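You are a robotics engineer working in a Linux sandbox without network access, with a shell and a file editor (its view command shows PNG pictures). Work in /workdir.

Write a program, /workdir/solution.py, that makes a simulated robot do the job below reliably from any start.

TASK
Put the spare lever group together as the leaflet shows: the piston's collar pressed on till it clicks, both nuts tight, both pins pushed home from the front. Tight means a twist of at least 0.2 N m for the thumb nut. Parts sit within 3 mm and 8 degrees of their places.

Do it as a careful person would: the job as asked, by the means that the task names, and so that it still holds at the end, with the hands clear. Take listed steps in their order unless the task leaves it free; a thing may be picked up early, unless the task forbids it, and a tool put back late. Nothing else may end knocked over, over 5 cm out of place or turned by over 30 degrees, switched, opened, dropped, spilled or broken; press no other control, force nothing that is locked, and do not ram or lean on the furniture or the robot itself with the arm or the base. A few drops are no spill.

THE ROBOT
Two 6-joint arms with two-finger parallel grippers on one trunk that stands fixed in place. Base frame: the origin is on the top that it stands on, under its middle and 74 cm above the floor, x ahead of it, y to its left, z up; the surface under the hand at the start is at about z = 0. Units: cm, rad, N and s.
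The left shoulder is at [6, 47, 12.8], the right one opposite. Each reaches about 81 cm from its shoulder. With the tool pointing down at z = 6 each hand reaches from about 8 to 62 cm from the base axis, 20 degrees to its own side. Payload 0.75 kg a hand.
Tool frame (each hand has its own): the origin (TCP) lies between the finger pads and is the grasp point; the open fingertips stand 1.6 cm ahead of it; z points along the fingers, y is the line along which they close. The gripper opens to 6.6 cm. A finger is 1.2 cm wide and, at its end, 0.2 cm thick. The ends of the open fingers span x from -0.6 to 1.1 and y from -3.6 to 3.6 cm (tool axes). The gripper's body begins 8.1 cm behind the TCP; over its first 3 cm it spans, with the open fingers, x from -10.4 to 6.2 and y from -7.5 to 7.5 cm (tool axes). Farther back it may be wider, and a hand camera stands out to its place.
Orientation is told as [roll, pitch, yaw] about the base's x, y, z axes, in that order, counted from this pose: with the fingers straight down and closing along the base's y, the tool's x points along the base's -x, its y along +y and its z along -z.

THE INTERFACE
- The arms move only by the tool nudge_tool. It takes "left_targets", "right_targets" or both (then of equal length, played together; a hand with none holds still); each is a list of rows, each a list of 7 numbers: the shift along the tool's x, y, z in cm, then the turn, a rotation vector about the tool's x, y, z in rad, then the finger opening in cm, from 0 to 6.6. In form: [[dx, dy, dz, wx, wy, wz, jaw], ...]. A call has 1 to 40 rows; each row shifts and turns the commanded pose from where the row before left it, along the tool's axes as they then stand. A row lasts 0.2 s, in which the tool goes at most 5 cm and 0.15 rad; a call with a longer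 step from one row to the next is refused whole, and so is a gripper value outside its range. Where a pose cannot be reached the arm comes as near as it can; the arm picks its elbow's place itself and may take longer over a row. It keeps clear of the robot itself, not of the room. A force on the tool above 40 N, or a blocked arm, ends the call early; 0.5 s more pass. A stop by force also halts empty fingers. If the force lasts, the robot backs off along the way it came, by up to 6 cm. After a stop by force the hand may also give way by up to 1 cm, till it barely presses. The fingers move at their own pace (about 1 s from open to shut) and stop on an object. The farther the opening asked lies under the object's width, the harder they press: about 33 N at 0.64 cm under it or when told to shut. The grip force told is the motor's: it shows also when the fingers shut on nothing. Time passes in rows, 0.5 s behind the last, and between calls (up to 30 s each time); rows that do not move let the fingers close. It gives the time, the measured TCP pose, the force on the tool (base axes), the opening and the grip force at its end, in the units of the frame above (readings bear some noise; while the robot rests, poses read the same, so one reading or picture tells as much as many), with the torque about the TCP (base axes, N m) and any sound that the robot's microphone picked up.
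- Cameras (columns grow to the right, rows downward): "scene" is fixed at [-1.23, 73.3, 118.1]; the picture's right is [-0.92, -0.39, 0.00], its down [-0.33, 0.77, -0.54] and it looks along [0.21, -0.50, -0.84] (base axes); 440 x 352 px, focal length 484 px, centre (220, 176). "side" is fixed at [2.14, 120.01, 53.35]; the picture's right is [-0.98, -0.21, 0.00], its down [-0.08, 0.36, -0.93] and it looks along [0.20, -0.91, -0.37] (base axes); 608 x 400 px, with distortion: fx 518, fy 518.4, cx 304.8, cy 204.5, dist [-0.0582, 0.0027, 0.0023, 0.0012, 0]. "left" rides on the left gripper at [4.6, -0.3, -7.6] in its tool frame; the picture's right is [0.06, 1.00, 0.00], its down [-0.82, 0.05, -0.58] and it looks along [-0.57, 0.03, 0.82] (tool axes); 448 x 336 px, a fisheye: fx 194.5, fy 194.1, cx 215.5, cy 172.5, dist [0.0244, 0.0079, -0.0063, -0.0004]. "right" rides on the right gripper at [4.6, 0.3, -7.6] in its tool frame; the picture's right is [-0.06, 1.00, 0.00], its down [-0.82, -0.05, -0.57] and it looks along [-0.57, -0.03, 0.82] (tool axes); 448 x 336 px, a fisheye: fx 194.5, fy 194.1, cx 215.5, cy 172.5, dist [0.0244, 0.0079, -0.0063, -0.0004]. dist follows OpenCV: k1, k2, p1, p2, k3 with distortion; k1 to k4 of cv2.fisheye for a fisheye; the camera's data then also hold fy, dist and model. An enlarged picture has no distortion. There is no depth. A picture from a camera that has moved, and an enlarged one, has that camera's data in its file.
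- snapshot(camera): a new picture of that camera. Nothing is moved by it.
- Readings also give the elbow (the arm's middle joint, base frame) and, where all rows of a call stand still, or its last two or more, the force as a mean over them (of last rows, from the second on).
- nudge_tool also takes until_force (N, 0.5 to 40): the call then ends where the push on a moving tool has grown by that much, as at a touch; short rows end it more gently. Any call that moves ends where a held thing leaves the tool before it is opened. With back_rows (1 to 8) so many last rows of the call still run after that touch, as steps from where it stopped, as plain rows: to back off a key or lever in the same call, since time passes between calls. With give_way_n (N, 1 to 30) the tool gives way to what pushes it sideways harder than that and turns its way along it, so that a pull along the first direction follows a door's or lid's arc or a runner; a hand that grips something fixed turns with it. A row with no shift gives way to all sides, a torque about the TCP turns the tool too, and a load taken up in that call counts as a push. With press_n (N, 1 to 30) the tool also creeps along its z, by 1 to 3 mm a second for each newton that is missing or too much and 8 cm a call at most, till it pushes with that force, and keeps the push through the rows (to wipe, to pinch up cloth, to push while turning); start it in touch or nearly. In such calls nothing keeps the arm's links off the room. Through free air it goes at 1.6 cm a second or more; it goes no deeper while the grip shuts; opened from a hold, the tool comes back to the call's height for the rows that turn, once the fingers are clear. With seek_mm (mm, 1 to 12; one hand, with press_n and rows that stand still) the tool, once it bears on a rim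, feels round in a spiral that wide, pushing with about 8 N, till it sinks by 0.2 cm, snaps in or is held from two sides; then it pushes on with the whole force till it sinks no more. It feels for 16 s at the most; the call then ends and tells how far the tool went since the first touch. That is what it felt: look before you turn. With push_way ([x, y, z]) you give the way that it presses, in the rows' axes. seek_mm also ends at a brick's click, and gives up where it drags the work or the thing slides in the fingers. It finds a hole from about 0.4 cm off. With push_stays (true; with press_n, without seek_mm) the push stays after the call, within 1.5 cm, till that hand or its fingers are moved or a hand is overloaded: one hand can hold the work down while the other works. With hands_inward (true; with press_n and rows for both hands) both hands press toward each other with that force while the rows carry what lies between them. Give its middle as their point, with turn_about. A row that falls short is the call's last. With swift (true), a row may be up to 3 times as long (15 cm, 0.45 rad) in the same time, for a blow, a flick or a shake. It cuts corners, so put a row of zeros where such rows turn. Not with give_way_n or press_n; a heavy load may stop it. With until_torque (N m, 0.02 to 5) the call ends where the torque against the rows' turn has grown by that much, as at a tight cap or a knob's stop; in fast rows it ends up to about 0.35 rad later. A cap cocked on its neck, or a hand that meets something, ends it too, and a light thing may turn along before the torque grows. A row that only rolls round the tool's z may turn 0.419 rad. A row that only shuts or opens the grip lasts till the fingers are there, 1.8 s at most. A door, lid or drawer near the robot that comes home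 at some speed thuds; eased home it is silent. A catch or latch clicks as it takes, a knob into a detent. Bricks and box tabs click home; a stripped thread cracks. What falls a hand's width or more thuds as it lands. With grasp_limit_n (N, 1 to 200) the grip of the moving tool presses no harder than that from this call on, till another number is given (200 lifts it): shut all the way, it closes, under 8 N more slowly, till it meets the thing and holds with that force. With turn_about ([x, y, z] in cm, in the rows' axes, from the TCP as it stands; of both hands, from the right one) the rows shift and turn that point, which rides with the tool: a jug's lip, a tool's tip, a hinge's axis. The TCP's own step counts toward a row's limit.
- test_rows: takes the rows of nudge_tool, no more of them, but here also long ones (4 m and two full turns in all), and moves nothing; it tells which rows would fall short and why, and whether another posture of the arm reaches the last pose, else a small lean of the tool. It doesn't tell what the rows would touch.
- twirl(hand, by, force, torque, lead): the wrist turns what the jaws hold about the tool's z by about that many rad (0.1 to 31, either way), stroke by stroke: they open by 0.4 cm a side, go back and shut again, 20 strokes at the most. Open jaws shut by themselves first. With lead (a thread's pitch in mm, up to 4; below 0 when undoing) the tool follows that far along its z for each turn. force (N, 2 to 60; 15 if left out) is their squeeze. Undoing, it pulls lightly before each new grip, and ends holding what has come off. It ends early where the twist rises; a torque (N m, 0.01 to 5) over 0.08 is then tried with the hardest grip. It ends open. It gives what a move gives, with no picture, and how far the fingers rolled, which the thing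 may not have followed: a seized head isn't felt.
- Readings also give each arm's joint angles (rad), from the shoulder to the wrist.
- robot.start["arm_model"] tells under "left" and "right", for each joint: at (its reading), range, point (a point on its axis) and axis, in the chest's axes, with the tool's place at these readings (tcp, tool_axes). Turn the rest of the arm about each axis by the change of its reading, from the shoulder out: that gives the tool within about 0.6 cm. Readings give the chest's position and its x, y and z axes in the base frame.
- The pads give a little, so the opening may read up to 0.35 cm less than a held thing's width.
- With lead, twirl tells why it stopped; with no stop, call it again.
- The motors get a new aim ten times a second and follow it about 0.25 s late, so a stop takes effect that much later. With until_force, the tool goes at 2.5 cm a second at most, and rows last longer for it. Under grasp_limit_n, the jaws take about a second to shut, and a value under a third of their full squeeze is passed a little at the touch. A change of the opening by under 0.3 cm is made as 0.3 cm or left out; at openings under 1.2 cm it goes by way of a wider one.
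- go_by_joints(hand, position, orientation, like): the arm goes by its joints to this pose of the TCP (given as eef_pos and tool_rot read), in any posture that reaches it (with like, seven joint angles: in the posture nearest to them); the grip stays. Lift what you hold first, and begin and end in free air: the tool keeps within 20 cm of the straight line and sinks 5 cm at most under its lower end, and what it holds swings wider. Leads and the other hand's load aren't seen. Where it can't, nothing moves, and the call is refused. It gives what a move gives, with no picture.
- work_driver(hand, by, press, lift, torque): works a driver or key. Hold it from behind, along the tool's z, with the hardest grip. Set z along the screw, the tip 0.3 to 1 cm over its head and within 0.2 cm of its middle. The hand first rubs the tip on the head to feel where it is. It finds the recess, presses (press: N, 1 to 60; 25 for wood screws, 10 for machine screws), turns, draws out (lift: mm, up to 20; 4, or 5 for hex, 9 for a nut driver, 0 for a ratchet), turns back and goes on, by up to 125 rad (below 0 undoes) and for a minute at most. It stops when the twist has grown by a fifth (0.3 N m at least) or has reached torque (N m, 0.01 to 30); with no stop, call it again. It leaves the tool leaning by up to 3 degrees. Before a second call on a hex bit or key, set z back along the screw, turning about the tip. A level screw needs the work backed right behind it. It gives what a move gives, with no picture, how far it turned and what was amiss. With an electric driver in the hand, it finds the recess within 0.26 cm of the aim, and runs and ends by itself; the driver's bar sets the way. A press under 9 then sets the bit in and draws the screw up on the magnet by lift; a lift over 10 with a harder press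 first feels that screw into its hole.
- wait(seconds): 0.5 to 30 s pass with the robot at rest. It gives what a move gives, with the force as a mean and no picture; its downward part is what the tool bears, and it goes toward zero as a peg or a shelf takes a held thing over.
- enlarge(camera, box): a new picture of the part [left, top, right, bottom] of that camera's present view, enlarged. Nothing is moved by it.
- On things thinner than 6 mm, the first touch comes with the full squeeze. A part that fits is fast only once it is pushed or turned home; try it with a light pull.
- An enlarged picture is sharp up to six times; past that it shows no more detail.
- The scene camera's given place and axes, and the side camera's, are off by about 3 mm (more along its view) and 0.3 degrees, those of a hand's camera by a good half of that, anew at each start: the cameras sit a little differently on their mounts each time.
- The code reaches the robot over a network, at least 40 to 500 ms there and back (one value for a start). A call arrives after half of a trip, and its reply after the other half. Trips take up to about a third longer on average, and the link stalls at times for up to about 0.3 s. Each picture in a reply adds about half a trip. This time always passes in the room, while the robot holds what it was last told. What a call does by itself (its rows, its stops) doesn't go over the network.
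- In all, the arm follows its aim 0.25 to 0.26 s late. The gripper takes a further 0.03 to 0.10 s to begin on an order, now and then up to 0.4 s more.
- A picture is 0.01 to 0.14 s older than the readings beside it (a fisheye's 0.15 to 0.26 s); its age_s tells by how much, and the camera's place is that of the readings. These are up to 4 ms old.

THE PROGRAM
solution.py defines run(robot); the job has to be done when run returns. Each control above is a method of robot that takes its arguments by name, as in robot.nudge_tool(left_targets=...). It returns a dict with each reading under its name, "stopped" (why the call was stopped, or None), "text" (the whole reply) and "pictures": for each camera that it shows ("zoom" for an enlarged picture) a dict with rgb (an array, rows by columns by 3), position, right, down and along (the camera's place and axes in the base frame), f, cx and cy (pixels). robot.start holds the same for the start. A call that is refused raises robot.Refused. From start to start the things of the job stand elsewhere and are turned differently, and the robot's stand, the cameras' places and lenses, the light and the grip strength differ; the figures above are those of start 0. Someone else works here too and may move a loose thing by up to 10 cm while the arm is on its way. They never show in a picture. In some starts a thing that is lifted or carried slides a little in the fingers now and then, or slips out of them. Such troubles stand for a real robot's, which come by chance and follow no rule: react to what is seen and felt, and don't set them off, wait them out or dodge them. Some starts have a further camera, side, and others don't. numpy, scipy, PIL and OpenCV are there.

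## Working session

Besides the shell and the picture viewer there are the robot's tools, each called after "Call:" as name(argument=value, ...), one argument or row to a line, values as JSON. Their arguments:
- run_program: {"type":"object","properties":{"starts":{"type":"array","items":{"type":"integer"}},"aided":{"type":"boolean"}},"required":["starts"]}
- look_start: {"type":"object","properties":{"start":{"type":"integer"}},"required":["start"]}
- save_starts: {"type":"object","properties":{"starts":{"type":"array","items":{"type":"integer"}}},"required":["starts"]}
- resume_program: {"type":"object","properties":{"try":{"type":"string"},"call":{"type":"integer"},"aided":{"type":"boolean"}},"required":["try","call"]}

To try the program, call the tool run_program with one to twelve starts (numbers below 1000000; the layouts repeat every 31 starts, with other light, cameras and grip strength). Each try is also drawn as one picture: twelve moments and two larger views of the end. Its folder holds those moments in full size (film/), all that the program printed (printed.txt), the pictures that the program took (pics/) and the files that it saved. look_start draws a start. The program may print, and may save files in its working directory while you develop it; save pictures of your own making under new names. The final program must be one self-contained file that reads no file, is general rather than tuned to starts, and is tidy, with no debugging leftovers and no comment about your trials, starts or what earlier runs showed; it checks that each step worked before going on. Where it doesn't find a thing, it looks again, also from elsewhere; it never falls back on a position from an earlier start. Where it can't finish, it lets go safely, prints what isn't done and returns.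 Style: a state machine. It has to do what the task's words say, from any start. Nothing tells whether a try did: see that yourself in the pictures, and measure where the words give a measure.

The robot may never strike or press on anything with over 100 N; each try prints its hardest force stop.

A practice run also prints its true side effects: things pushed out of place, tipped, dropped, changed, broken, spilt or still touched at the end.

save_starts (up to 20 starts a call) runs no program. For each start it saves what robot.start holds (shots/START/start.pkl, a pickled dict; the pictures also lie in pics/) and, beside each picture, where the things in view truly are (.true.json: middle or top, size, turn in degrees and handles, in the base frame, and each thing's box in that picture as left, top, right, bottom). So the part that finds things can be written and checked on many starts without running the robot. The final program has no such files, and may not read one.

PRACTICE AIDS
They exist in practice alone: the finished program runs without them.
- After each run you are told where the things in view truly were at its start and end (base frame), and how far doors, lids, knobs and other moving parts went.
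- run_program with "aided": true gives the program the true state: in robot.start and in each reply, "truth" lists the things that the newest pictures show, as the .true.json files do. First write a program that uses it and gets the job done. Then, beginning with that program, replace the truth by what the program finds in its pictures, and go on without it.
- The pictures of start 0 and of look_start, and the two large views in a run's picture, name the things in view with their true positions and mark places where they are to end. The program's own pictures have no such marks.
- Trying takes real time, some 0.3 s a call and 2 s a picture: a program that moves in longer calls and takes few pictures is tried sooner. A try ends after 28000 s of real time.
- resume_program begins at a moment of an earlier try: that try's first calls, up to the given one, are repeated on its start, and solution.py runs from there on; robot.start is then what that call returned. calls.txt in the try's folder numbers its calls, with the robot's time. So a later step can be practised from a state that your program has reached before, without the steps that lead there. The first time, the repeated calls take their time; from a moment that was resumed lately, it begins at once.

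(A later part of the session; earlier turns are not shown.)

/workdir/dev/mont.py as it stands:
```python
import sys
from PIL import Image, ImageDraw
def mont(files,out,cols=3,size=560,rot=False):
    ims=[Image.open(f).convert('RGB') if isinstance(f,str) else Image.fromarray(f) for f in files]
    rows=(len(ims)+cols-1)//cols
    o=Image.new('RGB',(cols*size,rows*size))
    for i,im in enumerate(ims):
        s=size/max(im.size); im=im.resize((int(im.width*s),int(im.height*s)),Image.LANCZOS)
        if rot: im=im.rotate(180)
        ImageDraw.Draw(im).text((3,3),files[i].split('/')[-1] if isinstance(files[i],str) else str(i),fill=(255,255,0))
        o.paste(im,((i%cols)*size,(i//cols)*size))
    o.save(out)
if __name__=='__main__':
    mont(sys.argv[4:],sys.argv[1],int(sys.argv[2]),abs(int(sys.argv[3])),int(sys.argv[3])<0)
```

```bash
cd /workdir && cat src/a_geom.py src/b_shapes.py src/d_vision.py
```

```text
import math

import cv2
import numpy as np
from scipy.spatial import ConvexHull
from scipy.spatial.transform import Rotation

# ---------------------------------------------------------------- geometry (cm, rad)

EYE = np.eye(3)
UP = np.array([0.0, 0.0, 1.0])
DOWNWARD = np.diag([-1.0, 1.0, -1.0])


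def rot(v):
    return cv2.Rodrigues(np.asarray(v, float).reshape(3, 1))[0]


def rotvec(R):
    return Rotation.from_matrix(R).as_rotvec()


def rot_x(a):
    c, s = math.cos(a), math.sin(a)
    return np.array([[1.0, 0, 0], [0, c, -s], [0, s, c]])


def rot_y(a):
    c, s = math.cos(a), math.sin(a)
    return np.array([[c, 0, s], [0, 1.0, 0], [-s, 0, c]])


def rot_z(a):
    c, s = math.cos(a), math.sin(a)
    return np.array([[c, -s, 0], [s, c, 0], [0, 0, 1.0]])


def frame(R=EYE, p=(0, 0, 0)):
    M = np.eye(4)
    M[:3, :3] = R
    M[:3, 3] = p
    return M


def shift(x=0.0, y=0.0, z=0.0):
    return frame(EYE, (x, y, z))


def flat(x, y, z=0.0, yaw=0.0):
    return frame(rot_z(yaw), (x, y, z))


def inv(M):
    return frame(M[:3, :3].T, -M[:3, :3].T @ M[:3, 3])


def carry(M, points):
    return np.asarray(points, float) @ M[:3, :3].T + M[:3, 3]


def yaw_of(M):
    return math.atan2(M[1, 0] - M[0, 1], M[0, 0] + M[1, 1])


def tilt_of(M):
    return math.acos(min(1.0, max(-1.0, M[2, 2])))


def wrap(a, period=2 * math.pi):
    return (a + period / 2) % period - period / 2


def norm(v):
    return float(np.linalg.norm(v))


def unit(v):
    v = np.asarray(v, float)
    return v / np.maximum(np.linalg.norm(v, axis=-1, keepdims=True), 1e-12)


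def skew(v):
    return np.array([[0, -v[2], v[1]], [v[2], 0, -v[0]], [-v[1], v[0], 0.0]])


def nudged(M, step):
    """The pose M shifted by step[:3] and turned by step[3:] about its origin, in its parent's axes."""
    return frame(rot(step[3:]) @ M[:3, :3], M[:3, 3] + step[:3])


def gap(M, goal):
    """The step for which nudged(M, step) is the goal."""
    return np.r_[goal[:3, 3] - M[:3, 3], rotvec(goal[:3, :3] @ M[:3, :3].T)]


def blend(A, B, t):
    return nudged(A, gap(A, B) * t)


def turn_onto(a, b):
    """The least rotation that takes the direction a to the direction b."""
    axis = np.cross(a, b)
    return rot(unit(axis) * math.atan2(norm(axis), float(np.dot(a, b))))


# ---------------------------------------------------------------- shapes: their edges, and what they hide

class Lathe:
    """A surface of revolution about the z axis of `at`, from a profile of (radius, z) points.

    `mute` lists the profile points whose circles are not drawn; `walls` lists the
    profile segments that show an outline (all, if left out).
    """

    def __init__(self, profile, at=np.eye(4), mute=(), walls=None, tag=""):
        self.profile, self.at, self.tag = np.array(profile, float), at, tag
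        self.mute = mute
        self.walls = range(len(profile) - 1) if walls is None else walls

    def edges(self, eye, step):
        points, tangents = [], []
        for i, (r, z) in enumerate(self.profile):
            if r > 0 and i not in self.mute:
                a = np.linspace(0, 2 * math.pi, max(12, int(2 * math.pi * r / step)), endpoint=False)
                points.append(np.c_[r * np.cos(a), r * np.sin(a), np.full(len(a), z)])
                tangents.append(np.c_[-np.sin(a), np.cos(a), 0 * a])
        e = carry(inv(self.at), eye)
        for i in self.walls:
            (r0, z0), (r1, z1) = self.profile[i], self.profile[i + 1]
            if abs(z1 - z0) < 0.25:
                continue
            c = (r0 + (r1 - r0) / (z1 - z0) * (e[2] - z0)) / max(math.hypot(e[0], e[1]), 1e-6)
            if abs(c) < 1:
                for a in math.atan2(e[1], e[0]) + np.array([1, -1]) * math.acos(c):
                    p, d = line_samples((r0 * math.cos(a), r0 * math.sin(a), z0),
                                        (r1 * math.cos(a), r1 * math.sin(a), z1), step)
                    points.append(p)
                    tangents.append(d)
        if not points:
            return np.zeros((0, 3)), np.zeros((0, 3))
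        return carry(self.at, np.vstack(points)), np.vstack(tangents) @ self.at[:3, :3].T

    def hides(self, eye, points, last):
        back = inv(self.at)
        e = carry(back, eye)
        d = carry(back, points) - e
        dd, ed, ee = d[:, 0] ** 2 + d[:, 1] ** 2, d[:, :2] @ e[:2], e[:2] @ e[:2]
        hidden = np.zeros(len(d), bool)
        if not (ee - ed ** 2 / (dd + 1e-12) < self.profile[:, 0].max() ** 2).any():
            return hidden
        for (r0, z0), (r1, z1) in zip(self.profile, self.profile[1:]):
            if abs(z1 - z0) < 1e-6:
                t = (z0 - e[2]) / (d[:, 2] + 1e-12)
                r = np.sqrt(np.abs(ee + 2 * ed * t + dd * t * t))
                hidden |= (t > 0) & (t < last) & (r > min(r0, r1)) & (r < max(r0, r1))
                continue
            k = (r1 - r0) / (z1 - z0)
            m, n = r0 + k * (e[2] - z0), k * d[:, 2]
            a, b, c = dd - n * n + 1e-12, ed - m * n, ee - m * m
            disc = b * b - a * c
            root = np.sqrt(np.maximum(disc, 0))
            for t in ((-b - root) / a, (-b + root) / a):
                z = e[2] + t * d[:, 2]
                hidden |= (disc > 1e-7 * np.abs(b * b)) & (t > 0) & (t < last) & (z > min(z0, z1)) & (z < max(z0, z1))
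        return hidden


class Hull:
    """A convex solid, given by its corners and by the lines on it that show as edges.

    `holes` are (centre, axis, radius) of round holes that one can look into.
    """

    def __init__(self, corners, lines=(), holes=(), at=np.eye(4), tag=""):
        self.corners, self.tag = carry(at, corners), tag
        self.lines = [carry(at, line) for line in lines]
        self.holes = [(carry(at, c), at[:3, :3] @ np.array(a, float), r) for c, a, r in holes]
        self.planes = np.unique(ConvexHull(self.corners).equations.round(6), axis=0)

    def edges(self, eye, step):
        parts = [line_samples(a, b, step) for a, b in self.lines]
        if not parts:
            return np.zeros((0, 3)), np.zeros((0, 3))
        return np.vstack([p for p, _ in parts]), np.vstack([d for _, d in parts])

    def hides(self, eye, points, last):
        d = points - eye
        height = self.planes[:, :3] @ eye + self.planes[:, 3] + 0.004
        rate = d @ self.planes[:, :3].T + 1e-12
        t = -height / rate
        enter = np.where(rate < 0, t, 0).max(1)
        leave = np.where(rate > 0, t, 9e9).min(1)
        hidden = (enter < leave) & (enter < last)
        for centre, axis, radius in self.holes:
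            off = eye + d * enter[:, None] - centre
            hidden &= np.linalg.norm(off - np.outer(off @ axis, axis), axis=1) > radius
        return hidden

    def distance(self, points):
        return (points @ self.planes[:, :3].T + self.planes[:, 3]).max(1)


def line_samples(a, b, step):
    a, b = np.array(a, float), np.array(b, float)
    n = max(1, int(round(norm(b - a) / step)))
    return a + np.outer((np.arange(n) + 0.5) / n, b - a), np.tile(unit(b - a), (n, 1))


def outline(x0, x1, y0, y1, r=0.0, n=4):
    """A rectangle with corners rounded by r."""
    if r == 0:
        return [(x1, y1), (x0, y1), (x0, y0), (x1, y0)]
    centres = outline(x0 + r, x1 - r, y0 + r, y1 - r)
    return [(x + r * math.cos(a), y + r * math.sin(a)) for i, (x, y) in enumerate(centres)
            for a in np.linspace(i, i + 1, n + 1) * math.pi / 2]


def loop(corners):
    return list(zip(corners, corners[1:] + corners[:1]))


def prism(shape, z0, z1, at=np.eye(4), holes=(), top=None, draw="bts", tag=""):
    """A solid between `shape` at z0 and `top` at z1; `draw` picks its bottom, top and side edges."""
    low = [(x, y, z0) for x, y in shape]
    high = [(x, y, z1) for x, y in (top or shape)]
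    lines = (loop(low) if "b" in draw else []) + (loop(high) if "t" in draw else [])
    if "s" in draw and len(shape) == 4:
        lines += list(zip(low, high))
    return Hull(low + high, lines, holes, at, tag)


def box(x0, x1, y0, y1, z0, z1, **more):
    return prism(outline(x0, x1, y0, y1), z0, z1, **more)


def bore(radius, chamfer, z0, z1, at=np.eye(4), tag=""):
    """The wall of a through hole with a chamfer at each end."""
    return Lathe([(radius + chamfer, z0), (radius, z0 + chamfer), (radius, z1 - chamfer), (radius + chamfer, z1)],
                 at, walls=(), tag=tag)


def visible_edges(body, eye, step, blockers=()):
    """Points and tangents on the edges of a body (a list of shapes) that an eye sees, and the shape of each.

    `blockers` are (pose, body) of other things, in this body's frame.
    """
    parts = [shape.edges(eye, step) for shape in body]
    points, tangents = np.vstack([p for p, _ in parts]), np.vstack([d for _, d in parts])
    owner = np.concatenate([np.full(len(p), i) for i, (p, _) in enumerate(parts)])
    for pose, shapes in [(np.eye(4), body)] + list(blockers):
        back = inv(pose)
        for shape in shapes:
            if len(points):
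                last = 1 - 0.04 / np.linalg.norm(points - eye, axis=1)
                keep = ~shape.hides(carry(back, eye), carry(back, points), last)
                points, tangents, owner = points[keep], tangents[keep], owner[keep]
    return points, tangents, owner


# ---------------------------------------------------------------- pictures, and fitting shapes to their edges

class Picture:
    """A camera's picture with its lens; `pose` is the camera's place as the robot tells it."""

    BINS = 8

    def __init__(self, data):
        self.rgb = np.asarray(data["rgb"])
        self.height, self.width = self.rgb.shape[:2]
        self.f = np.array([data["f"], data.get("fy", data["f"])], float)
        self.centre = np.array([data["cx"], data["cy"]], float)
        self.lens, self.dist = data.get("model"), np.array(data.get("dist", ()), float)
        u, _, vt = np.linalg.svd(np.array([data["right"], data["down"], data["along"]], float).T)
        self.pose = frame(u @ vt, data["position"])
        self._gradient, self._maps = None, {}

    def project(self, points):
        """Pixels (whole numbers at their middles) of points given in the camera's axes."""
        points = np.asarray(points, float)
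        xy, z = points[..., :2], points[..., 2:]
        if self.lens == "fisheye":
            r = np.linalg.norm(xy, axis=-1, keepdims=True) + 1e-9
            a = np.minimum(np.arctan2(r, z), 1.6)
            xy = xy / r * a * (1 + sum(k * a ** (2 * i + 2) for i, k in enumerate(self.dist)))
        else:
            xy = xy / np.maximum(z, 0.05)
            if len(self.dist):
                k1, k2, p1, p2, k3 = self.dist
                x, y = xy[..., :1], xy[..., 1:]
                s = np.minimum(x * x + y * y, 2.0)
                xy = xy * (1 + k1 * s + k2 * s * s + k3 * s ** 3) + np.concatenate(
                    [2 * p1 * x * y + p2 * (s + 2 * x * x), p1 * (s + 2 * y * y) + 2 * p2 * x * y], -1)
        return xy * self.f + self.centre - 0.5

    def shows(self, uv, margin=3):
        inside = ((uv[..., 0] > margin) & (uv[..., 0] < self.width - 1 - margin)
                  & (uv[..., 1] > margin) & (uv[..., 1] < self.height - 1 - margin))
        if self.lens == "fisheye":
            inside &= np.linalg.norm((uv - self.centre) / self.f, axis=-1) < 1.08
        return inside

    @property
    def gradient(self):
        """Colour gradients along the columns and rows, with the darks stretched."""
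        if self._gradient is None:
            image = cv2.GaussianBlur(np.sqrt(self.rgb.astype(np.float32) + 8) * 22, (0, 0), 0.7)
            self._gradient = [cv2.Sobel(image, cv2.CV_32F, i, 1 - i, ksize=3, scale=1 / 8) for i in (1, 0)]
        return self._gradient

    def edge_maps(self, blur):
        """For each direction, how near each pixel is to an edge that runs across it, from 0 to 1."""
        if blur not in self._maps:
            gx, gy = self.gradient
            xx, yy, xy = (gx * gx).sum(2), (gy * gy).sum(2), (gx * gy).sum(2)
            angle = 0.5 * np.arctan2(2 * xy, xx - yy)
            power = np.sqrt(xx + yy)
            power = power ** 2 / (power ** 2 + 5.0 ** 2) * (power >= 0.8 * cv2.dilate(power, np.ones((3, 3))))
            disc = cv2.getStructuringElement(cv2.MORPH_ELLIPSE, (2 * int(blur) + 1,) * 2)
            maps = []
            for b in range(self.BINS):
                off = wrap(angle - b * math.pi / self.BINS, math.pi)
                near = cv2.dilate((power * np.exp(-(off / 0.33) ** 2)).astype(np.float32), disc)
                maps.append(cv2.GaussianBlur(near, (0, 0), 0.6 * blur))
            self._maps[blur] = np.array(maps)
        return self._maps[blur]

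    def edges_across(self, uv, normal, reach):
        """The strength, from 0 to 1, and the exact offset of the edges on each normal within reach."""
        offsets = np.arange(-reach - 1, reach + 2, dtype=np.float32)
        along = np.c_[-normal[:, 1], normal[:, 0]]
        spots = uv[:, None] + normal[:, None] * offsets[None, :, None]
        gx, gy = (sum(cv2.remap(g, (spots + along[:, None] * s).astype(np.float32), None, cv2.INTER_LINEAR)
                      for s in (-1.5, 0, 1.5)) / 3 for g in self.gradient)
        nx, ny = normal[:, 0, None, None], normal[:, 1, None, None]
        across = np.linalg.norm(gx * nx + gy * ny, axis=2)
        aside = np.linalg.norm(gy * nx - gx * ny, axis=2)[:, 1:-1]
        before, here, after = across[:, :-2], across[:, 1:-1], across[:, 2:]
        peak = (here > before) & (here >= after)
        fine = 0.5 * (before - after) / np.minimum(before - 2 * here + after, -1e-6)
        strength = peak * here ** 2 / (here ** 2 + 4.0 ** 2) * np.exp(-(np.arctan2(aside, here) / 0.45) ** 2)
        strength *= (here / (here + 25.0)) ** 0.3 * 1.25
        return np.minimum(strength, 1), offsets[1:-1] + np.clip(fine, -0.5, 0.5)


class Fit:
    """A body's pose in a camera's axes, what the edges tell about it, and how well they match."""

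    def __init__(self, pose, info, score, count, by_shape):
        self.pose, self.info, self.score, self.count, self.by_shape = pose, info, score, count, by_shape


def edge_samples(picture, body, pose, blockers, spacing, most=900):
    """Evenly spread points on the body's edges that the picture should show."""
    eye = inv(pose)[:3, 3]
    pixel = max(norm(pose[:3, 3]), 6.0) / picture.f[0]
    points, tangents, owner = visible_edges(body, eye, max(0.05, spacing * pixel),
                                            [(inv(pose) @ M, b) for M, b in blockers])
    uv, _, length = project_edges(picture, pose, points, tangents)
    keep = np.flatnonzero(picture.shows(uv) & (carry(pose, points)[:, 2] > 1) & (length * pixel > 0.2))
    if len(keep) > most:
        keep = keep[np.linspace(0, len(keep) - 1, most).astype(int)]
    return points[keep], tangents[keep], owner[keep]


def project_edges(picture, pose, points, tangents):
    uv = picture.project(carry(pose, points))
    run = (picture.project(carry(pose, points + 0.01 * tangents)) - uv) / 0.01
    return uv, unit(np.c_[-run[:, 1], run[:, 0]]), np.linalg.norm(run, axis=1)


def edge_slopes(picture, pose, points, normal):
    """How far each point moves along its normal, in pixels, for a step of the pose."""
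    where = carry(pose, points)
    uv = picture.project(where)
    slope = np.stack([((picture.project(where + 1e-3 * e) - uv) * normal).sum(1) / 1e-3 for e in EYE], 1)
    return np.c_[slope, np.cross(where - pose[:3, 3], slope)]


def match_edges(picture, uv, normal, sigma):
    """For each point: the offset to its edge, the weight of that, and how sure the match is."""
    strength, offset = picture.edges_across(uv, normal, int(math.ceil(3 * sigma)))
    near = strength * np.exp(-0.5 * (offset / sigma) ** 2)
    total = near.sum(1)
    return (near * offset).sum(1) / (total + 1e-9), total / (total + 0.15), near.max(1)


def refine(picture, body, pose, guess, spread, blockers=(), sigmas=(4, 2.5, 1.5, 1.0)):
    """Pull the pose onto the picture's edges; `guess` with its covariance `spread` holds what they leave open."""
    prior = np.linalg.inv(spread)
    for sigma in sigmas:
        points, tangents, owner = edge_samples(picture, body, pose, blockers, 4)
        if len(points) < 8:
            return None
        for _ in range(4):
            uv, normal, _ = project_edges(picture, pose, points, tangents)
            offset, weight, sure = match_edges(picture, uv, normal, sigma)
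            slopes = edge_slopes(picture, pose, points, normal)
            weight = weight / (1.2 ** 2 + sigma ** 2)
            info = slopes.T @ (slopes * weight[:, None])
            step = np.linalg.solve(info + prior, slopes.T @ (weight * offset) * 1.3 + prior @ gap(pose, guess))
            pose = nudged(pose, step)
            if np.abs(slopes @ step).max() < 0.1 * sigma:
                break
    by_shape = {}
    for tag in {shape.tag for shape in body}:
        mine = np.array([shape.tag == tag for shape in body])[owner]
        by_shape[tag] = (float(sure[mine].mean()) if mine.any() else 0.0, int(mine.sum()))
    return Fit(pose, info, float(sure.mean()), len(points), by_shape)


def slide(picture, body, pose, spread, blockers, tries):
    """Slide the body's outline over the picture as far as `spread` allows; gives the best places with their scores."""
    points, tangents, _ = edge_samples(picture, body, pose, blockers, 7, 260)
    if len(points) < 8:
        return []
    uv, normal, _ = project_edges(picture, pose, points, tangents)
    moves = np.stack([edge_slopes(picture, pose, points, np.tile(e, (len(points), 1))).mean(0) for e in np.eye(2)])
    wander = moves @ spread @ moves.T + np.eye(2)
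    reach = np.minimum(3 * np.sqrt(np.diag(wander)), 130)
    pitch = max(1, int(round(reach.max() / 28)))
    du, dv = (np.arange(-(r // pitch), r // pitch + 1).astype(int) * pitch for r in reach)
    maps = picture.edge_maps(max(2, pitch))
    bins = np.round(np.arctan2(normal[:, 1], normal[:, 0]) / math.pi * picture.BINS).astype(int) % picture.BINS
    u, v = np.round(uv[:, :1]).astype(int) + du, np.round(uv[:, 1:]).astype(int) + dv
    inside = ((v >= 0) & (v < picture.height))[:, :, None] & ((u >= 0) & (u < picture.width))[:, None, :]
    values = maps[bins[:, None, None], v.clip(0, picture.height - 1)[:, :, None], u.clip(0, picture.width - 1)[:, None, :]]
    offsets = np.stack(np.meshgrid(du, dv), -1)
    score = np.where(inside, values, 0.25).mean(0) - 0.004 * (offsets @ np.linalg.inv(wander) * offsets).sum(-1)
    score = score.astype(np.float32)
    peaks = np.argwhere(score >= cv2.dilate(score, np.ones((5, 5))))
    peaks = sorted(peaks, key=lambda p: -score[p[0], p[1]])[:tries]
    gain = spread @ moves.T @ np.linalg.inv(wander)
    return [(float(score[i, j]), nudged(pose, gain @ offsets[i, j])) for i, j in peaks]


def locate(picture, body, guess, spread, blockers=(), starts=None, tries=3):
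    """The best fit of a body near a guess, in the camera's axes; None if the picture does not show it."""
    if starts is None:
        starts = [guess] + [nudged(guess, sign * s) for s in unsure_steps(picture, body, guess, spread)
                            for sign in (1, -1)]
    found = sorted((c for pose in starts for c in slide(picture, body, pose, spread, blockers, 2)), key=lambda c: -c[0])
    fits = [refine(picture, body, pose, guess, spread, blockers) for _, pose in found[:tries]]
    fits = [f for f in fits if f]
    prior = np.linalg.inv(spread)
    return max(fits, key=lambda f: f.score - 0.002 * gap(f.pose, guess) @ prior @ gap(f.pose, guess), default=None)


def unsure_steps(picture, body, pose, spread):
    """Likely steps of the pose that change the outline by more than a slide."""
    points, tangents, _ = edge_samples(picture, body, pose, (), 10, 150)
    if len(points) < 8:
        return []
    slopes = [edge_slopes(picture, pose, points, np.tile(e, (len(points), 1))) for e in np.eye(2)]
    bend = np.vstack([s - s.mean(0) for s in slopes]) / math.sqrt(len(points))
    root = np.linalg.cholesky(spread)
    _, size, ways = np.linalg.svd(bend @ root, full_matrices=False)
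    return [root @ way * k for s, way in zip(size[:3], ways) for k in ((0.8, 1.7) if s > 5 else (1.2,)) if s > 2]
```

```bash
cd /workdir && cat dev/models_p.py dev/kin0.py dev/expl.py dev/tools.py
```

```text
ALONG_Y = rot_x(-math.pi / 2)
HP=dict(bx0=-6.55,blen=21.2,by=5.35,bz=1.2,fx=3.5,fy=5.8,fr=1.6,fz0=8.1,fz1=9.1,br=2.75,bc=0.1,sy=4.6,sr=0.38,sz=11.5,sc=0.08,
        px=-4.8,pr=0.8,pz=13.9,tx=0.6,ty=0.45,tz=15.5,tx2=0.6,ty2=0.25,hz=14.8,hr=0.33,hc=0.08,wx0=11.55,wx1=13.55,wy=1.28,wz=13.6,
        lx0=4.8,lx1=10.85,ly0=-4.3,ly1=-2.9,footr=3.9,footz=2.2)
def tongue(P,x,z0,dz=0,tag='tongue'):
    at=frame(ALONG_Y,(x,0,P['hz']+dz))
    return [box(x-P['tx'],x+P['tx'],-P['ty'],P['ty'],z0,P['tz']+dz,holes=[((x,0,P['hz']+dz),(0,1,0),P['hr']+P['hc']+.01)],tag=tag),
            prism(outline(x-P['tx'],x+P['tx'],-P['ty'],P['ty']),P['tz']+dz,15.8+dz,top=outline(x-P['tx2'],x+P['tx2'],-P['ty2'],P['ty2']),draw='ts',tag=tag),
            bore(P['hr'],P['hc'],-P['ty'],P['ty'],at,tag=tag)]
def head(P):
    return [box(P['bx0'],P['bx0']+P['blen'],-P['by'],P['by'],0,P['bz'],tag='base'),
      box(P['lx0'],P['lx1'],P['ly0'],P['ly1'],P['bz']-0.1,P['bz']+0.02,draw='t',tag='label'),
      Lathe([(P['footr'],P['bz']),(P['footr'],P['footz']),(3.4,P['footz']+.5),(3.4,P['fz0'])],mute=(0,2,3),walls=(),tag='foot'),
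      prism(outline(-P['fx'],P['fx'],-P['fy'],P['fy'],P['fr']),P['fz0'],P['fz1'],holes=[((0,0,0),(0,0,1),P['br']+P['bc']+.01)],tag='flange'),
      Lathe([(P['br']+P['bc'],P['fz1']),(P['br'],P['fz1']-P['bc']),(P['br'],3)],mute=(2,),walls=(),tag='bore'),
      *[Lathe([(P['sr'],P['fz1']),(P['sr'],P['sz']-P['sc']),(P['sr']-P['sc'],P['sz']),(0,P['sz'])],shift(0,s*P['sy']),tag='stud') for s in(1,-1)],
      Lathe([(P['pr'],P['bz']),(P['pr'],P['pz']),(0,P['pz'])],shift(P['px']),mute=(0,),tag='post'),
      *tongue(P,P['px'],P['pz']),
      box(P['wx0'],P['wx1'],-P['wy'],P['wy'],P['bz'],P['wz'],tag='rest')]

CP=dict(x=2.9,y=5.8,r=1.6,h=1.0,cr=0.85,cc=0.1,sy=4.6,sr=0.48,sc=0.1)
def cover(P):
    holes=[(0,P['cr'],P['cc']),(P['sy'],P['sr'],P['sc']),(-P['sy'],P['sr'],P['sc'])]
    return [prism(outline(-P['x'],P['x'],-P['y'],P['y'],P['r']),0,P['h'],holes=[((0,y,0),(0,0,1),r+c+.01) for y,r,c in holes]),
            *[bore(r,c,0,P['h'],shift(0,y)) for y,r,c in holes]]
LP=dict(x0=-6.0,x1=2.6,yi=0.5,yo=0.9,z=0.8,r=0.3,h1=-4.8,hr=0.33,hc=0.08,wx0=-4.0,wx1=-3.5,wz=0.8,bx=0.8,rr=0.5,gx0=8.4,gx1=16.8,gr=1.1,ga=0.8,gb=0.8,gra=0.7,grb=0.8)
def lever(P):
    out=[]
    for y0,y1 in((P['yi'],P['yo']),(-P['yo'],-P['yi'])):
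        hs=[((x,0,0),(0,0,1),P['hr']+P['hc']+.01) for x in(0,P['h1'])]
        out.append(prism(outline(P['x0'],P['x1'],-P['z'],P['z'],P['r'],2),y0,y1,frame(ALONG_Y),holes=hs,tag='cheek'))
        out+=[bore(P['hr'],P['hc'],y0,y1,frame(ALONG_Y,(x,0,0)),tag='hole') for x in(0,P['h1'])]
    out+=[box(P['wx0'],P['wx1'],-P['yi'],P['yi'],-P['wz'],P['wz'],tag='web'),box(P['bx'],P['x1'],-P['yi'],P['yi'],-P['z'],P['z'],tag='web')]
    ax=frame(rot_y(math.pi/2))
    out+=[Lathe([(P['rr'],P['x1']),(P['rr'],P['gx0'])],ax,tag='rod'),
          Lathe([(0,P['gx0']),(P['gra'],P['gx0']),(P['gr'],P['gx0']+P['ga']),(P['gr'],P['gx1']-P['gb']),(P['grb'],P['gx1']),(0,P['gx1'])],ax,mute=(2,3),tag='grip')]
    return out
BP=dict(x=11.5,y=13.0,h=0.8,kx0=1.0,kx1=10.0,ky0=0.0,ky1=2.4,kz=4.8,ax0=-9.5,ax1=-3.5,ay0=7.5,ay1=10.5,az=3.1,gx0=7.5,gx1=9.5,gy0=7.5,gy1=10.5,gz=2.8,
        rx0=-9.7,rx1=-3.3,ry=-2.5,rd=2.3,rw=0.3,p1=2.9,p2=7.9,pz=3.4,pr=0.7,py0=-1.8,py1=-0.1,pc=0.1)
def board(P):
    return [box(-P['x'],P['x'],-P['y'],P['y'],0,P['h'],tag='plate'),box(P['kx0'],P['kx1'],P['ky0'],P['ky1'],P['h'],P['kz'],tag='block'),
        box(P['ax0'],P['ax1'],P['ay0'],P['ay1'],P['h'],P['az'],tag='rest'),box(P['gx0'],P['gx1'],P['gy0'],P['gy1'],P['h'],P['gz'],tag='rest'),
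        *[box(P['rx0'],P['rx1'],P['ry']+s*P['rd']-P['rw'],P['ry']+s*P['rd']+P['rw'],P['h'],1.8,tag='rail') for s in(1,-1)]]
def pinheads(P):
    return [Lathe([(0,P['py0']),(P['pr']-P['pc'],P['py0']),(P['pr'],P['py0']+P['pc']),(P['pr'],P['py1']),(0,P['py1'])],frame(ALONG_Y,(P[k],0,P['pz'])),mute=(2,)) for k in('p1','p2')]
SP=dict(ri=1.45,ro=2.4,c=0.1,h=0.8)
def ring(P): return [Lathe([(P['ri'],P['c']),(P['ri'],P['h']-P['c']),(P['ri']+P['c'],P['h']),(P['ro']-P['c'],P['h']),(P['ro'],P['h']-P['c']),(P['ro'],P['c']),(P['ro']-P['c'],0),(P['ri']+P['c'],0),(P['ri'],P['c'])],walls=(4,),mute=(6,7,8))]
NP=dict(r=1.3,h=1.6,c=0.08)
def nut(P): return [Lathe([(0,0),(P['r'],0),(P['r'],P['h']-P['c']),(P['r']-P['c'],P['h']),(0,P['h'])])]
NLP=dict(ri=2.45,ro=2.7,rr=3.0,h=6.4,rz=6.0,c=0.12,bc=0.12)
def liner(P): return [Lathe([(P['ri'],0),(P['ri'],P['h']-P['c']),(P['ri']+P['c'],P['h']),(P['rr'],P['h']),(P['rr'],P['rz']),(P['ro'],P['rz']),(P['ro'],P['bc']),(P['ro']-P['bc'],0),(P['ri'],0)],walls=(3,5),mute=(7,8))]
KP=dict(ro=2.2,fz=0.35,br=1.3,h=1.6,c=0.12,ri=0.85)
def collar(P): return [Lathe([(P['ri'],0),(P['ri'],P['h']),(P['br']-P['c'],P['h']),(P['br'],P['h']-P['c']),(P['br'],P['fz']),(P['ro'],P['fz']),(P['ro'],0),(P['ri'],0)],walls=(3,5),mute=(7,))]
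PP=dict(ro=2.35,fz=0.8,br=1.35,bz=3.2,c=0.2,rr=0.8,rz=11.0,rc=0.07,tx=0.68,ty=0.4,tz=15.48,tx2=0.5,ty2=0.22,hz=14.8,hr=0.343,hc=0.08)
def piston(P): return [Lathe([(0,0),(P['ro'],0),(P['ro'],P['fz']),(P['br'],P['fz']),(P['br'],P['bz']-P['c']),(P['br']-P['c'],P['bz']),(P['rr'],P['bz'])],tag='foot'),
    Lathe([(P['rr'],P['bz']),(P['rr'],P['rz']-P['rc']),(P['rr']-P['rc'],P['rz']),(0,P['rz'])],mute=(0,),tag='rod'),*tongue(P,0,P['rz'],-3.0)]
FP=dict(x0=-0.4,x1=0.8,z=1.6,t=0.2,yi=0.0,X0=-2.0,X1=2.4,YI=0.25,YO=2.0,Z=-3.5)
def fingers(P,w):
    out=[]
    for s in (1,-1):
        tip=[(x,s*(w/2+y),P['z']) for x,y in outline(P['x0'],P['x1'],P['yi'],P['t'])]
        root=[(x,s*(w/2+y),P['Z']) for x,y in outline(P['X0'],P['X1'],P['YI'],P['YO'])]
        out.append(Hull(tip+root,loop(tip)+[(tip[i],root[i]) for i in (0,2)]))
    return out
import numpy as np, time, pickle, math
from scipy.spatial.transform import Rotation as Rot
R0=np.diag([-1.,1.,-1.])
def rpy2R(r): return Rot.from_euler('xyz',r).as_matrix()@R0
def R2rpy(R): return Rot.from_matrix(R@R0).as_euler('xyz')
def rv(v): return Rot.from_rotvec(v).as_matrix()
def lg(R): return Rot.from_matrix(R).as_rotvec()
def Rz(a): c,s=math.cos(a),math.sin(a); return np.array([[c,-s,0],[s,c,0],[0,0,1.]])
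def Ry(a): c,s=math.cos(a),math.sin(a); return np.array([[c,0,s],[0,1.,0],[-s,0,c]])
def Rx(a): c,s=math.cos(a),math.sin(a); return np.array([[1.,0,0],[0,c,-s],[0,s,c]])
def T(R=np.eye(3),p=(0,0,0)):
    M=np.eye(4); M[:3,:3]=R; M[:3,3]=p; return M
def inv(M): return T(M[:3,:3].T,-M[:3,:3].T@M[:3,3])
SH={'left':np.array([6,47,12.8]),'right':np.array([6,-47,12.8])}
L1,L2,L3,A1=30.585,30.0,19.97,0.1961
LO=np.array([-3.054,-1.815,0.035,-3.054,-1.832,-3.054]); HI=np.array([3.054,1.221,3.106,3.054,2.199,3.054])
def qread(r,h):
    q=np.array(r[h+'_joint angles'])[[0,1,3,4,5,6]]
    return q*np.array([-1,1,1,-1,1,-1]) if h=='left' else q
def fk(h,q,full=False):
    B=Rz(q[0]); e=SH[h]+B@Ry(q[1]+A1)@[0,0,L1]; F=B@Ry(q[1]+q[2]); w=e+F@[0,0,L2]
    W=F@Rz(q[3]); R=W@Ry(q[4])@Rz(q[5]); M=T(R,w+R[:,2]*L3)
    if full: return M,[SH[h],SH[h],e,w,w,w],[np.array([0,0,1.]),B[:,1],B[:,1],F[:,2],W[:,1],R[:,2]]
    return M
def wrap(a): return (a+np.pi)%(2*np.pi)-np.pi
def ik(h,M,like=None):
    w=M[:3,3]-M[:3,2]*L3-SH[h]; q0=math.atan2(w[1],w[0]); r=math.hypot(w[0],w[1]); d=math.hypot(r,w[2])
    c=(d*d-L1*L1-L2*L2)/(2*L1*L2)
    if abs(c)>1: return None
    b=math.acos(c); a=math.atan2(r,w[2])-math.atan2(L2*math.sin(b),L1+L2*c)
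    q1=a-A1; q2=b+A1
    N=(Rz(q0)@Ry(q1+q2)).T@M[:3,:3]
    q4=math.acos(np.clip(N[2,2],-1,1)); q3=math.atan2(N[1,2],N[0,2]); q5=math.atan2(N[2,1],-N[2,0])
    s=[np.array([q0,q1,q2,q3,q4,q5]),np.array([q0,q1,q2,wrap(q3+np.pi),-q4,wrap(q5+np.pi)])]
    if like is not None: s.sort(key=lambda q:np.abs(q-like).sum())
    return s[0]
def ok(q,m=0.05): return q is not None and (q>LO+m).all() and (q<HI-m).all() and q[2]>0.35
def pose(r,h): return T(rpy2R(r[h+'_tool_rot']),r[h+'_eef_pos'])
def camT(p): 
    R=np.array([p['right'],p['down'],p['along']]).T; u,_,v=np.linalg.svd(R); return T(u@v,p['position'])
from PIL import Image
LOG=[]
class B:
    def __init__(s,robot):
        s.r=robot; s.last=robot.start; s.jaw={'left':6.6,'right':6.6}
        s.cmd={h:pose(s.last,h) for h in SH}; s.q={h:qread(s.last,h) for h in SH}
        s.mount={h:inv(pose(s.last,h))@camT(s.last['pictures'][h]) for h in SH}
        LOG.append(('start','',{},dict(robot.start),dict(s.cmd)))
        s.f=open('log.txt','w')
    def p(s,*a): print(*a,file=s.f,flush=True)
    def call(s,name,tag='',**k):
        r=getattr(s.r,name)(**k)
        if 'left_eef_pos' in r: s.last=r
        LOG.append((name,tag,k,dict(r),dict(s.cmd)))
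        if r.get('stopped'): s.p(name,tag,'STOPPED',r['stopped'])
        return r
    def play(s,h,Ms,tag='',**k):
        for i in range(0,len(Ms),40):
            rows=[]
            for M in Ms[i:i+40]:
                D=inv(s.cmd[h])@M; rows.append([*map(float,D[:3,3]),*map(float,lg(D[:3,:3])),s.jaw[h]]); s.cmd[h]=M
            r=s.call('nudge_tool',tag,**{h+'_targets':rows},**k)
        s.q[h]=ik(h,s.cmd[h],s.q[h])
        return r
    def line(s,h,M,tag='',step=2.5,**k):
        A=s.cmd[h]; w=lg(A[:3,:3].T@M[:3,:3]); d=M[:3,3]-A[:3,3]
        n=int(max(1,np.ceil(np.linalg.norm(d)/step),np.ceil(np.linalg.norm(w)/0.14)))
        return s.play(h,[T(A[:3,:3]@rv(w*i/n),A[:3,3]+d*i/n) for i in range(1,n+1)],tag,**k)
    def jmove(s,h,M,tag=''):
        q0=s.q[h]; q1=ik(h,M,q0); n=1
        while True:
            Ms=[fk(h,q0+(q1-q0)*i/n) for i in range(n+1)]; Ms[0]=s.cmd[h]
            Ds=[inv(a)@b for a,b in zip(Ms,Ms[1:])]
            if all(np.linalg.norm(D[:3,3])<3.5 and np.linalg.norm(lg(D[:3,:3]))<0.14 for D in Ds): break
            n+=1
        return s.play(h,Ms[1:],tag)
    def viewpose(s,h,P,az,el,dist,alpha=0.2,spin=0.):
        d=np.array([math.cos(az)*math.cos(el),math.sin(az)*math.cos(el),-math.sin(el)])
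        R=Rz(az)@Ry(np.pi/2+el)@Rz(spin)@Ry(alpha)
        return T(R,np.array(P)-d*dist-R@s.mount[h][:3,3])
    def zoom(s,h,P,rad,tag):
        pic=s.r.start['pictures'][h]
        C=pose(s.last,h)@s.mount[h] if h in SH else camT(pic)
        q=(inv(C)@[*P,1])[:3]; d=np.linalg.norm(q)
        th=np.arccos(q[2]/d)
        if h not in SH: th=np.tan(th)
        u=q[:2]/np.linalg.norm(q[:2])*th*pic['f']+[pic['cx'],pic['cy']]
        rr=rad/d*pic['f']; H,W=pic['rgb'].shape[:2]
        box=[int(max(0,u[0]-rr)),int(max(0,u[1]-rr)),int(min(W,u[0]+rr)),int(min(H,u[1]+rr))]
        try: r=s.call('enlarge',tag,camera=h,box=box)
        except s.r.Refused as e: s.p('refused',tag,e); return
        Image.fromarray(r['pictures']['zoom']['rgb']).save(tag+'.png')
        return r
    def wait(s,t=0.5): return s.call('wait',seconds=t)
def save(): pickle.dump(LOG,open('log.pkl','wb'))
import sys,pickle,time,glob,json
sys.path.insert(0,'/workdir/dev')
for _f in ['src/a_geom.py','src/b_shapes.py','src/d_vision.py','dev/models_p.py']: exec(open('/workdir/'+_f).read())
from mont import mont
np.set_printoptions(suppress=True,linewidth=200,precision=3)
def overlay(pic,items,blockers=(),s=2,col=(0,255,255)):
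    im=cv2.resize(pic.rgb,None,fx=s,fy=s,interpolation=cv2.INTER_CUBIC)
    for body,pose in items:
        p,t,_=edge_samples(pic,body,pose,blockers,4,3000)
        uv,n,_=project_edges(pic,pose,p,t)
        if len(uv)==0: continue
        _,_,sure=match_edges(pic,uv,n,1.0)
        for (u,v),k in zip((uv+.5)*s-.5,sure): cv2.circle(im,(int(round(u*16)),int(round(v*16))),16,col if k>0.4 else (255,0,255),-1,cv2.LINE_AA,4)
    return im
def camspread(pose,sp,sr):
    A=np.eye(6); A[:3,3:]=-skew(pose[:3,3])
    return A@np.diag([sp**2]*3+[sr**2]*3)@A.T
def calib(fn,P,free,views,sigmas=(3,2,1.5,1,1,1),prior=0.3,verbose=True):
    """views: list of [pic,pose,spread,blockers]; joint GN over shape params and poses"""
    P=dict(P); P0=dict(P)
    for sigma in sigmas:
      for rep in range(2):
        body=fn(P); bodies=[fn({**P,k:P[k]+1e-3}) for k in free]
        S=np.eye(len(free))/prior**2; g=np.array([P0[k]-P[k] for k in free])/prior**2; store=[]
        for v in views:
            pic,pose,spread,bl=v[:4]
            p,t,own=edge_samples(pic,body,pose,bl,3,3000)
            uv,n,_=project_edges(pic,pose,p,t); off,w,sure=match_edges(pic,uv,n,sigma)
            J=edge_slopes(pic,pose,p,n); K=np.zeros((len(p),len(free))); eye=inv(pose)[:3,3]
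            step=max(0.05,3*max(norm(pose[:3,3]),6.0)/pic.f[0])
            from scipy.spatial import cKDTree
            for si in set(own):
                m=own==si; a,_=body[si].edges(eye,step); idx=cKDTree(a).query(p[m])[1]
                for j,b2 in enumerate(bodies):
                    b,_=b2[si].edges(eye,step)
                    if b.shape==a.shape: K[m,j]=((b[idx]-a[idx])/1e-3@pose[:3,:3].T*J[m,:3]).sum(1)
            w=w/(1+sigma**2); A=np.linalg.inv(J.T@(J*w[:,None])+np.linalg.inv(spread)); Bm=J.T@(K*w[:,None]); b=J.T@(w*off)
            S+=K.T@(K*w[:,None])-Bm.T@A@Bm; g+=K.T@(w*off)-Bm.T@A@b; store.append((A,Bm,b,sure.mean()))
        d=np.linalg.solve(S,g)*1.2
        for k,x in zip(free,d): P[k]+=x
        for v,(A,Bm,b,_) in zip(views,store): v[1]=nudged(v[1],A@(b*1.2-Bm@d))
    sd=np.sqrt(np.diag(np.linalg.inv(S)))
    if verbose: print('score',np.round([s[3] for s in store],2)); print(', '.join(f'{k}={P[k]:.3f}±{s:.3f}' for k,s in zip(free,sd)))
    return P
def truthpose(t): return flat(t['centre'][0],t['centre'][1],t['foot_top_z'][0],math.radians(t['yaw']))
import copy
def placed(body,M):
    out=[]
    for s in body:
        s=copy.copy(s)
        if isinstance(s,Lathe): s.at=M@s.at
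        else:
            s.corners=carry(M,s.corners); s.lines=[carry(M,l) for l in s.lines]; s.holes=[(carry(M,c),M[:3,:3]@a,r) for c,a,r in s.holes]
            n=s.planes[:,:3]@M[:3,:3].T; s.planes=np.c_[n,s.planes[:,3]-n@M[:3,3]]
        out.append(s)
    return out
def loadlog(run):
    d=glob.glob(f'/workdir/runs/{run}*')[0]; L=pickle.load(open(d+'/log.pkl','rb'))
    return L,{t:Picture(r['pictures']['zoom']) for n,t,k,r,c in L if n=='enlarge'}
```

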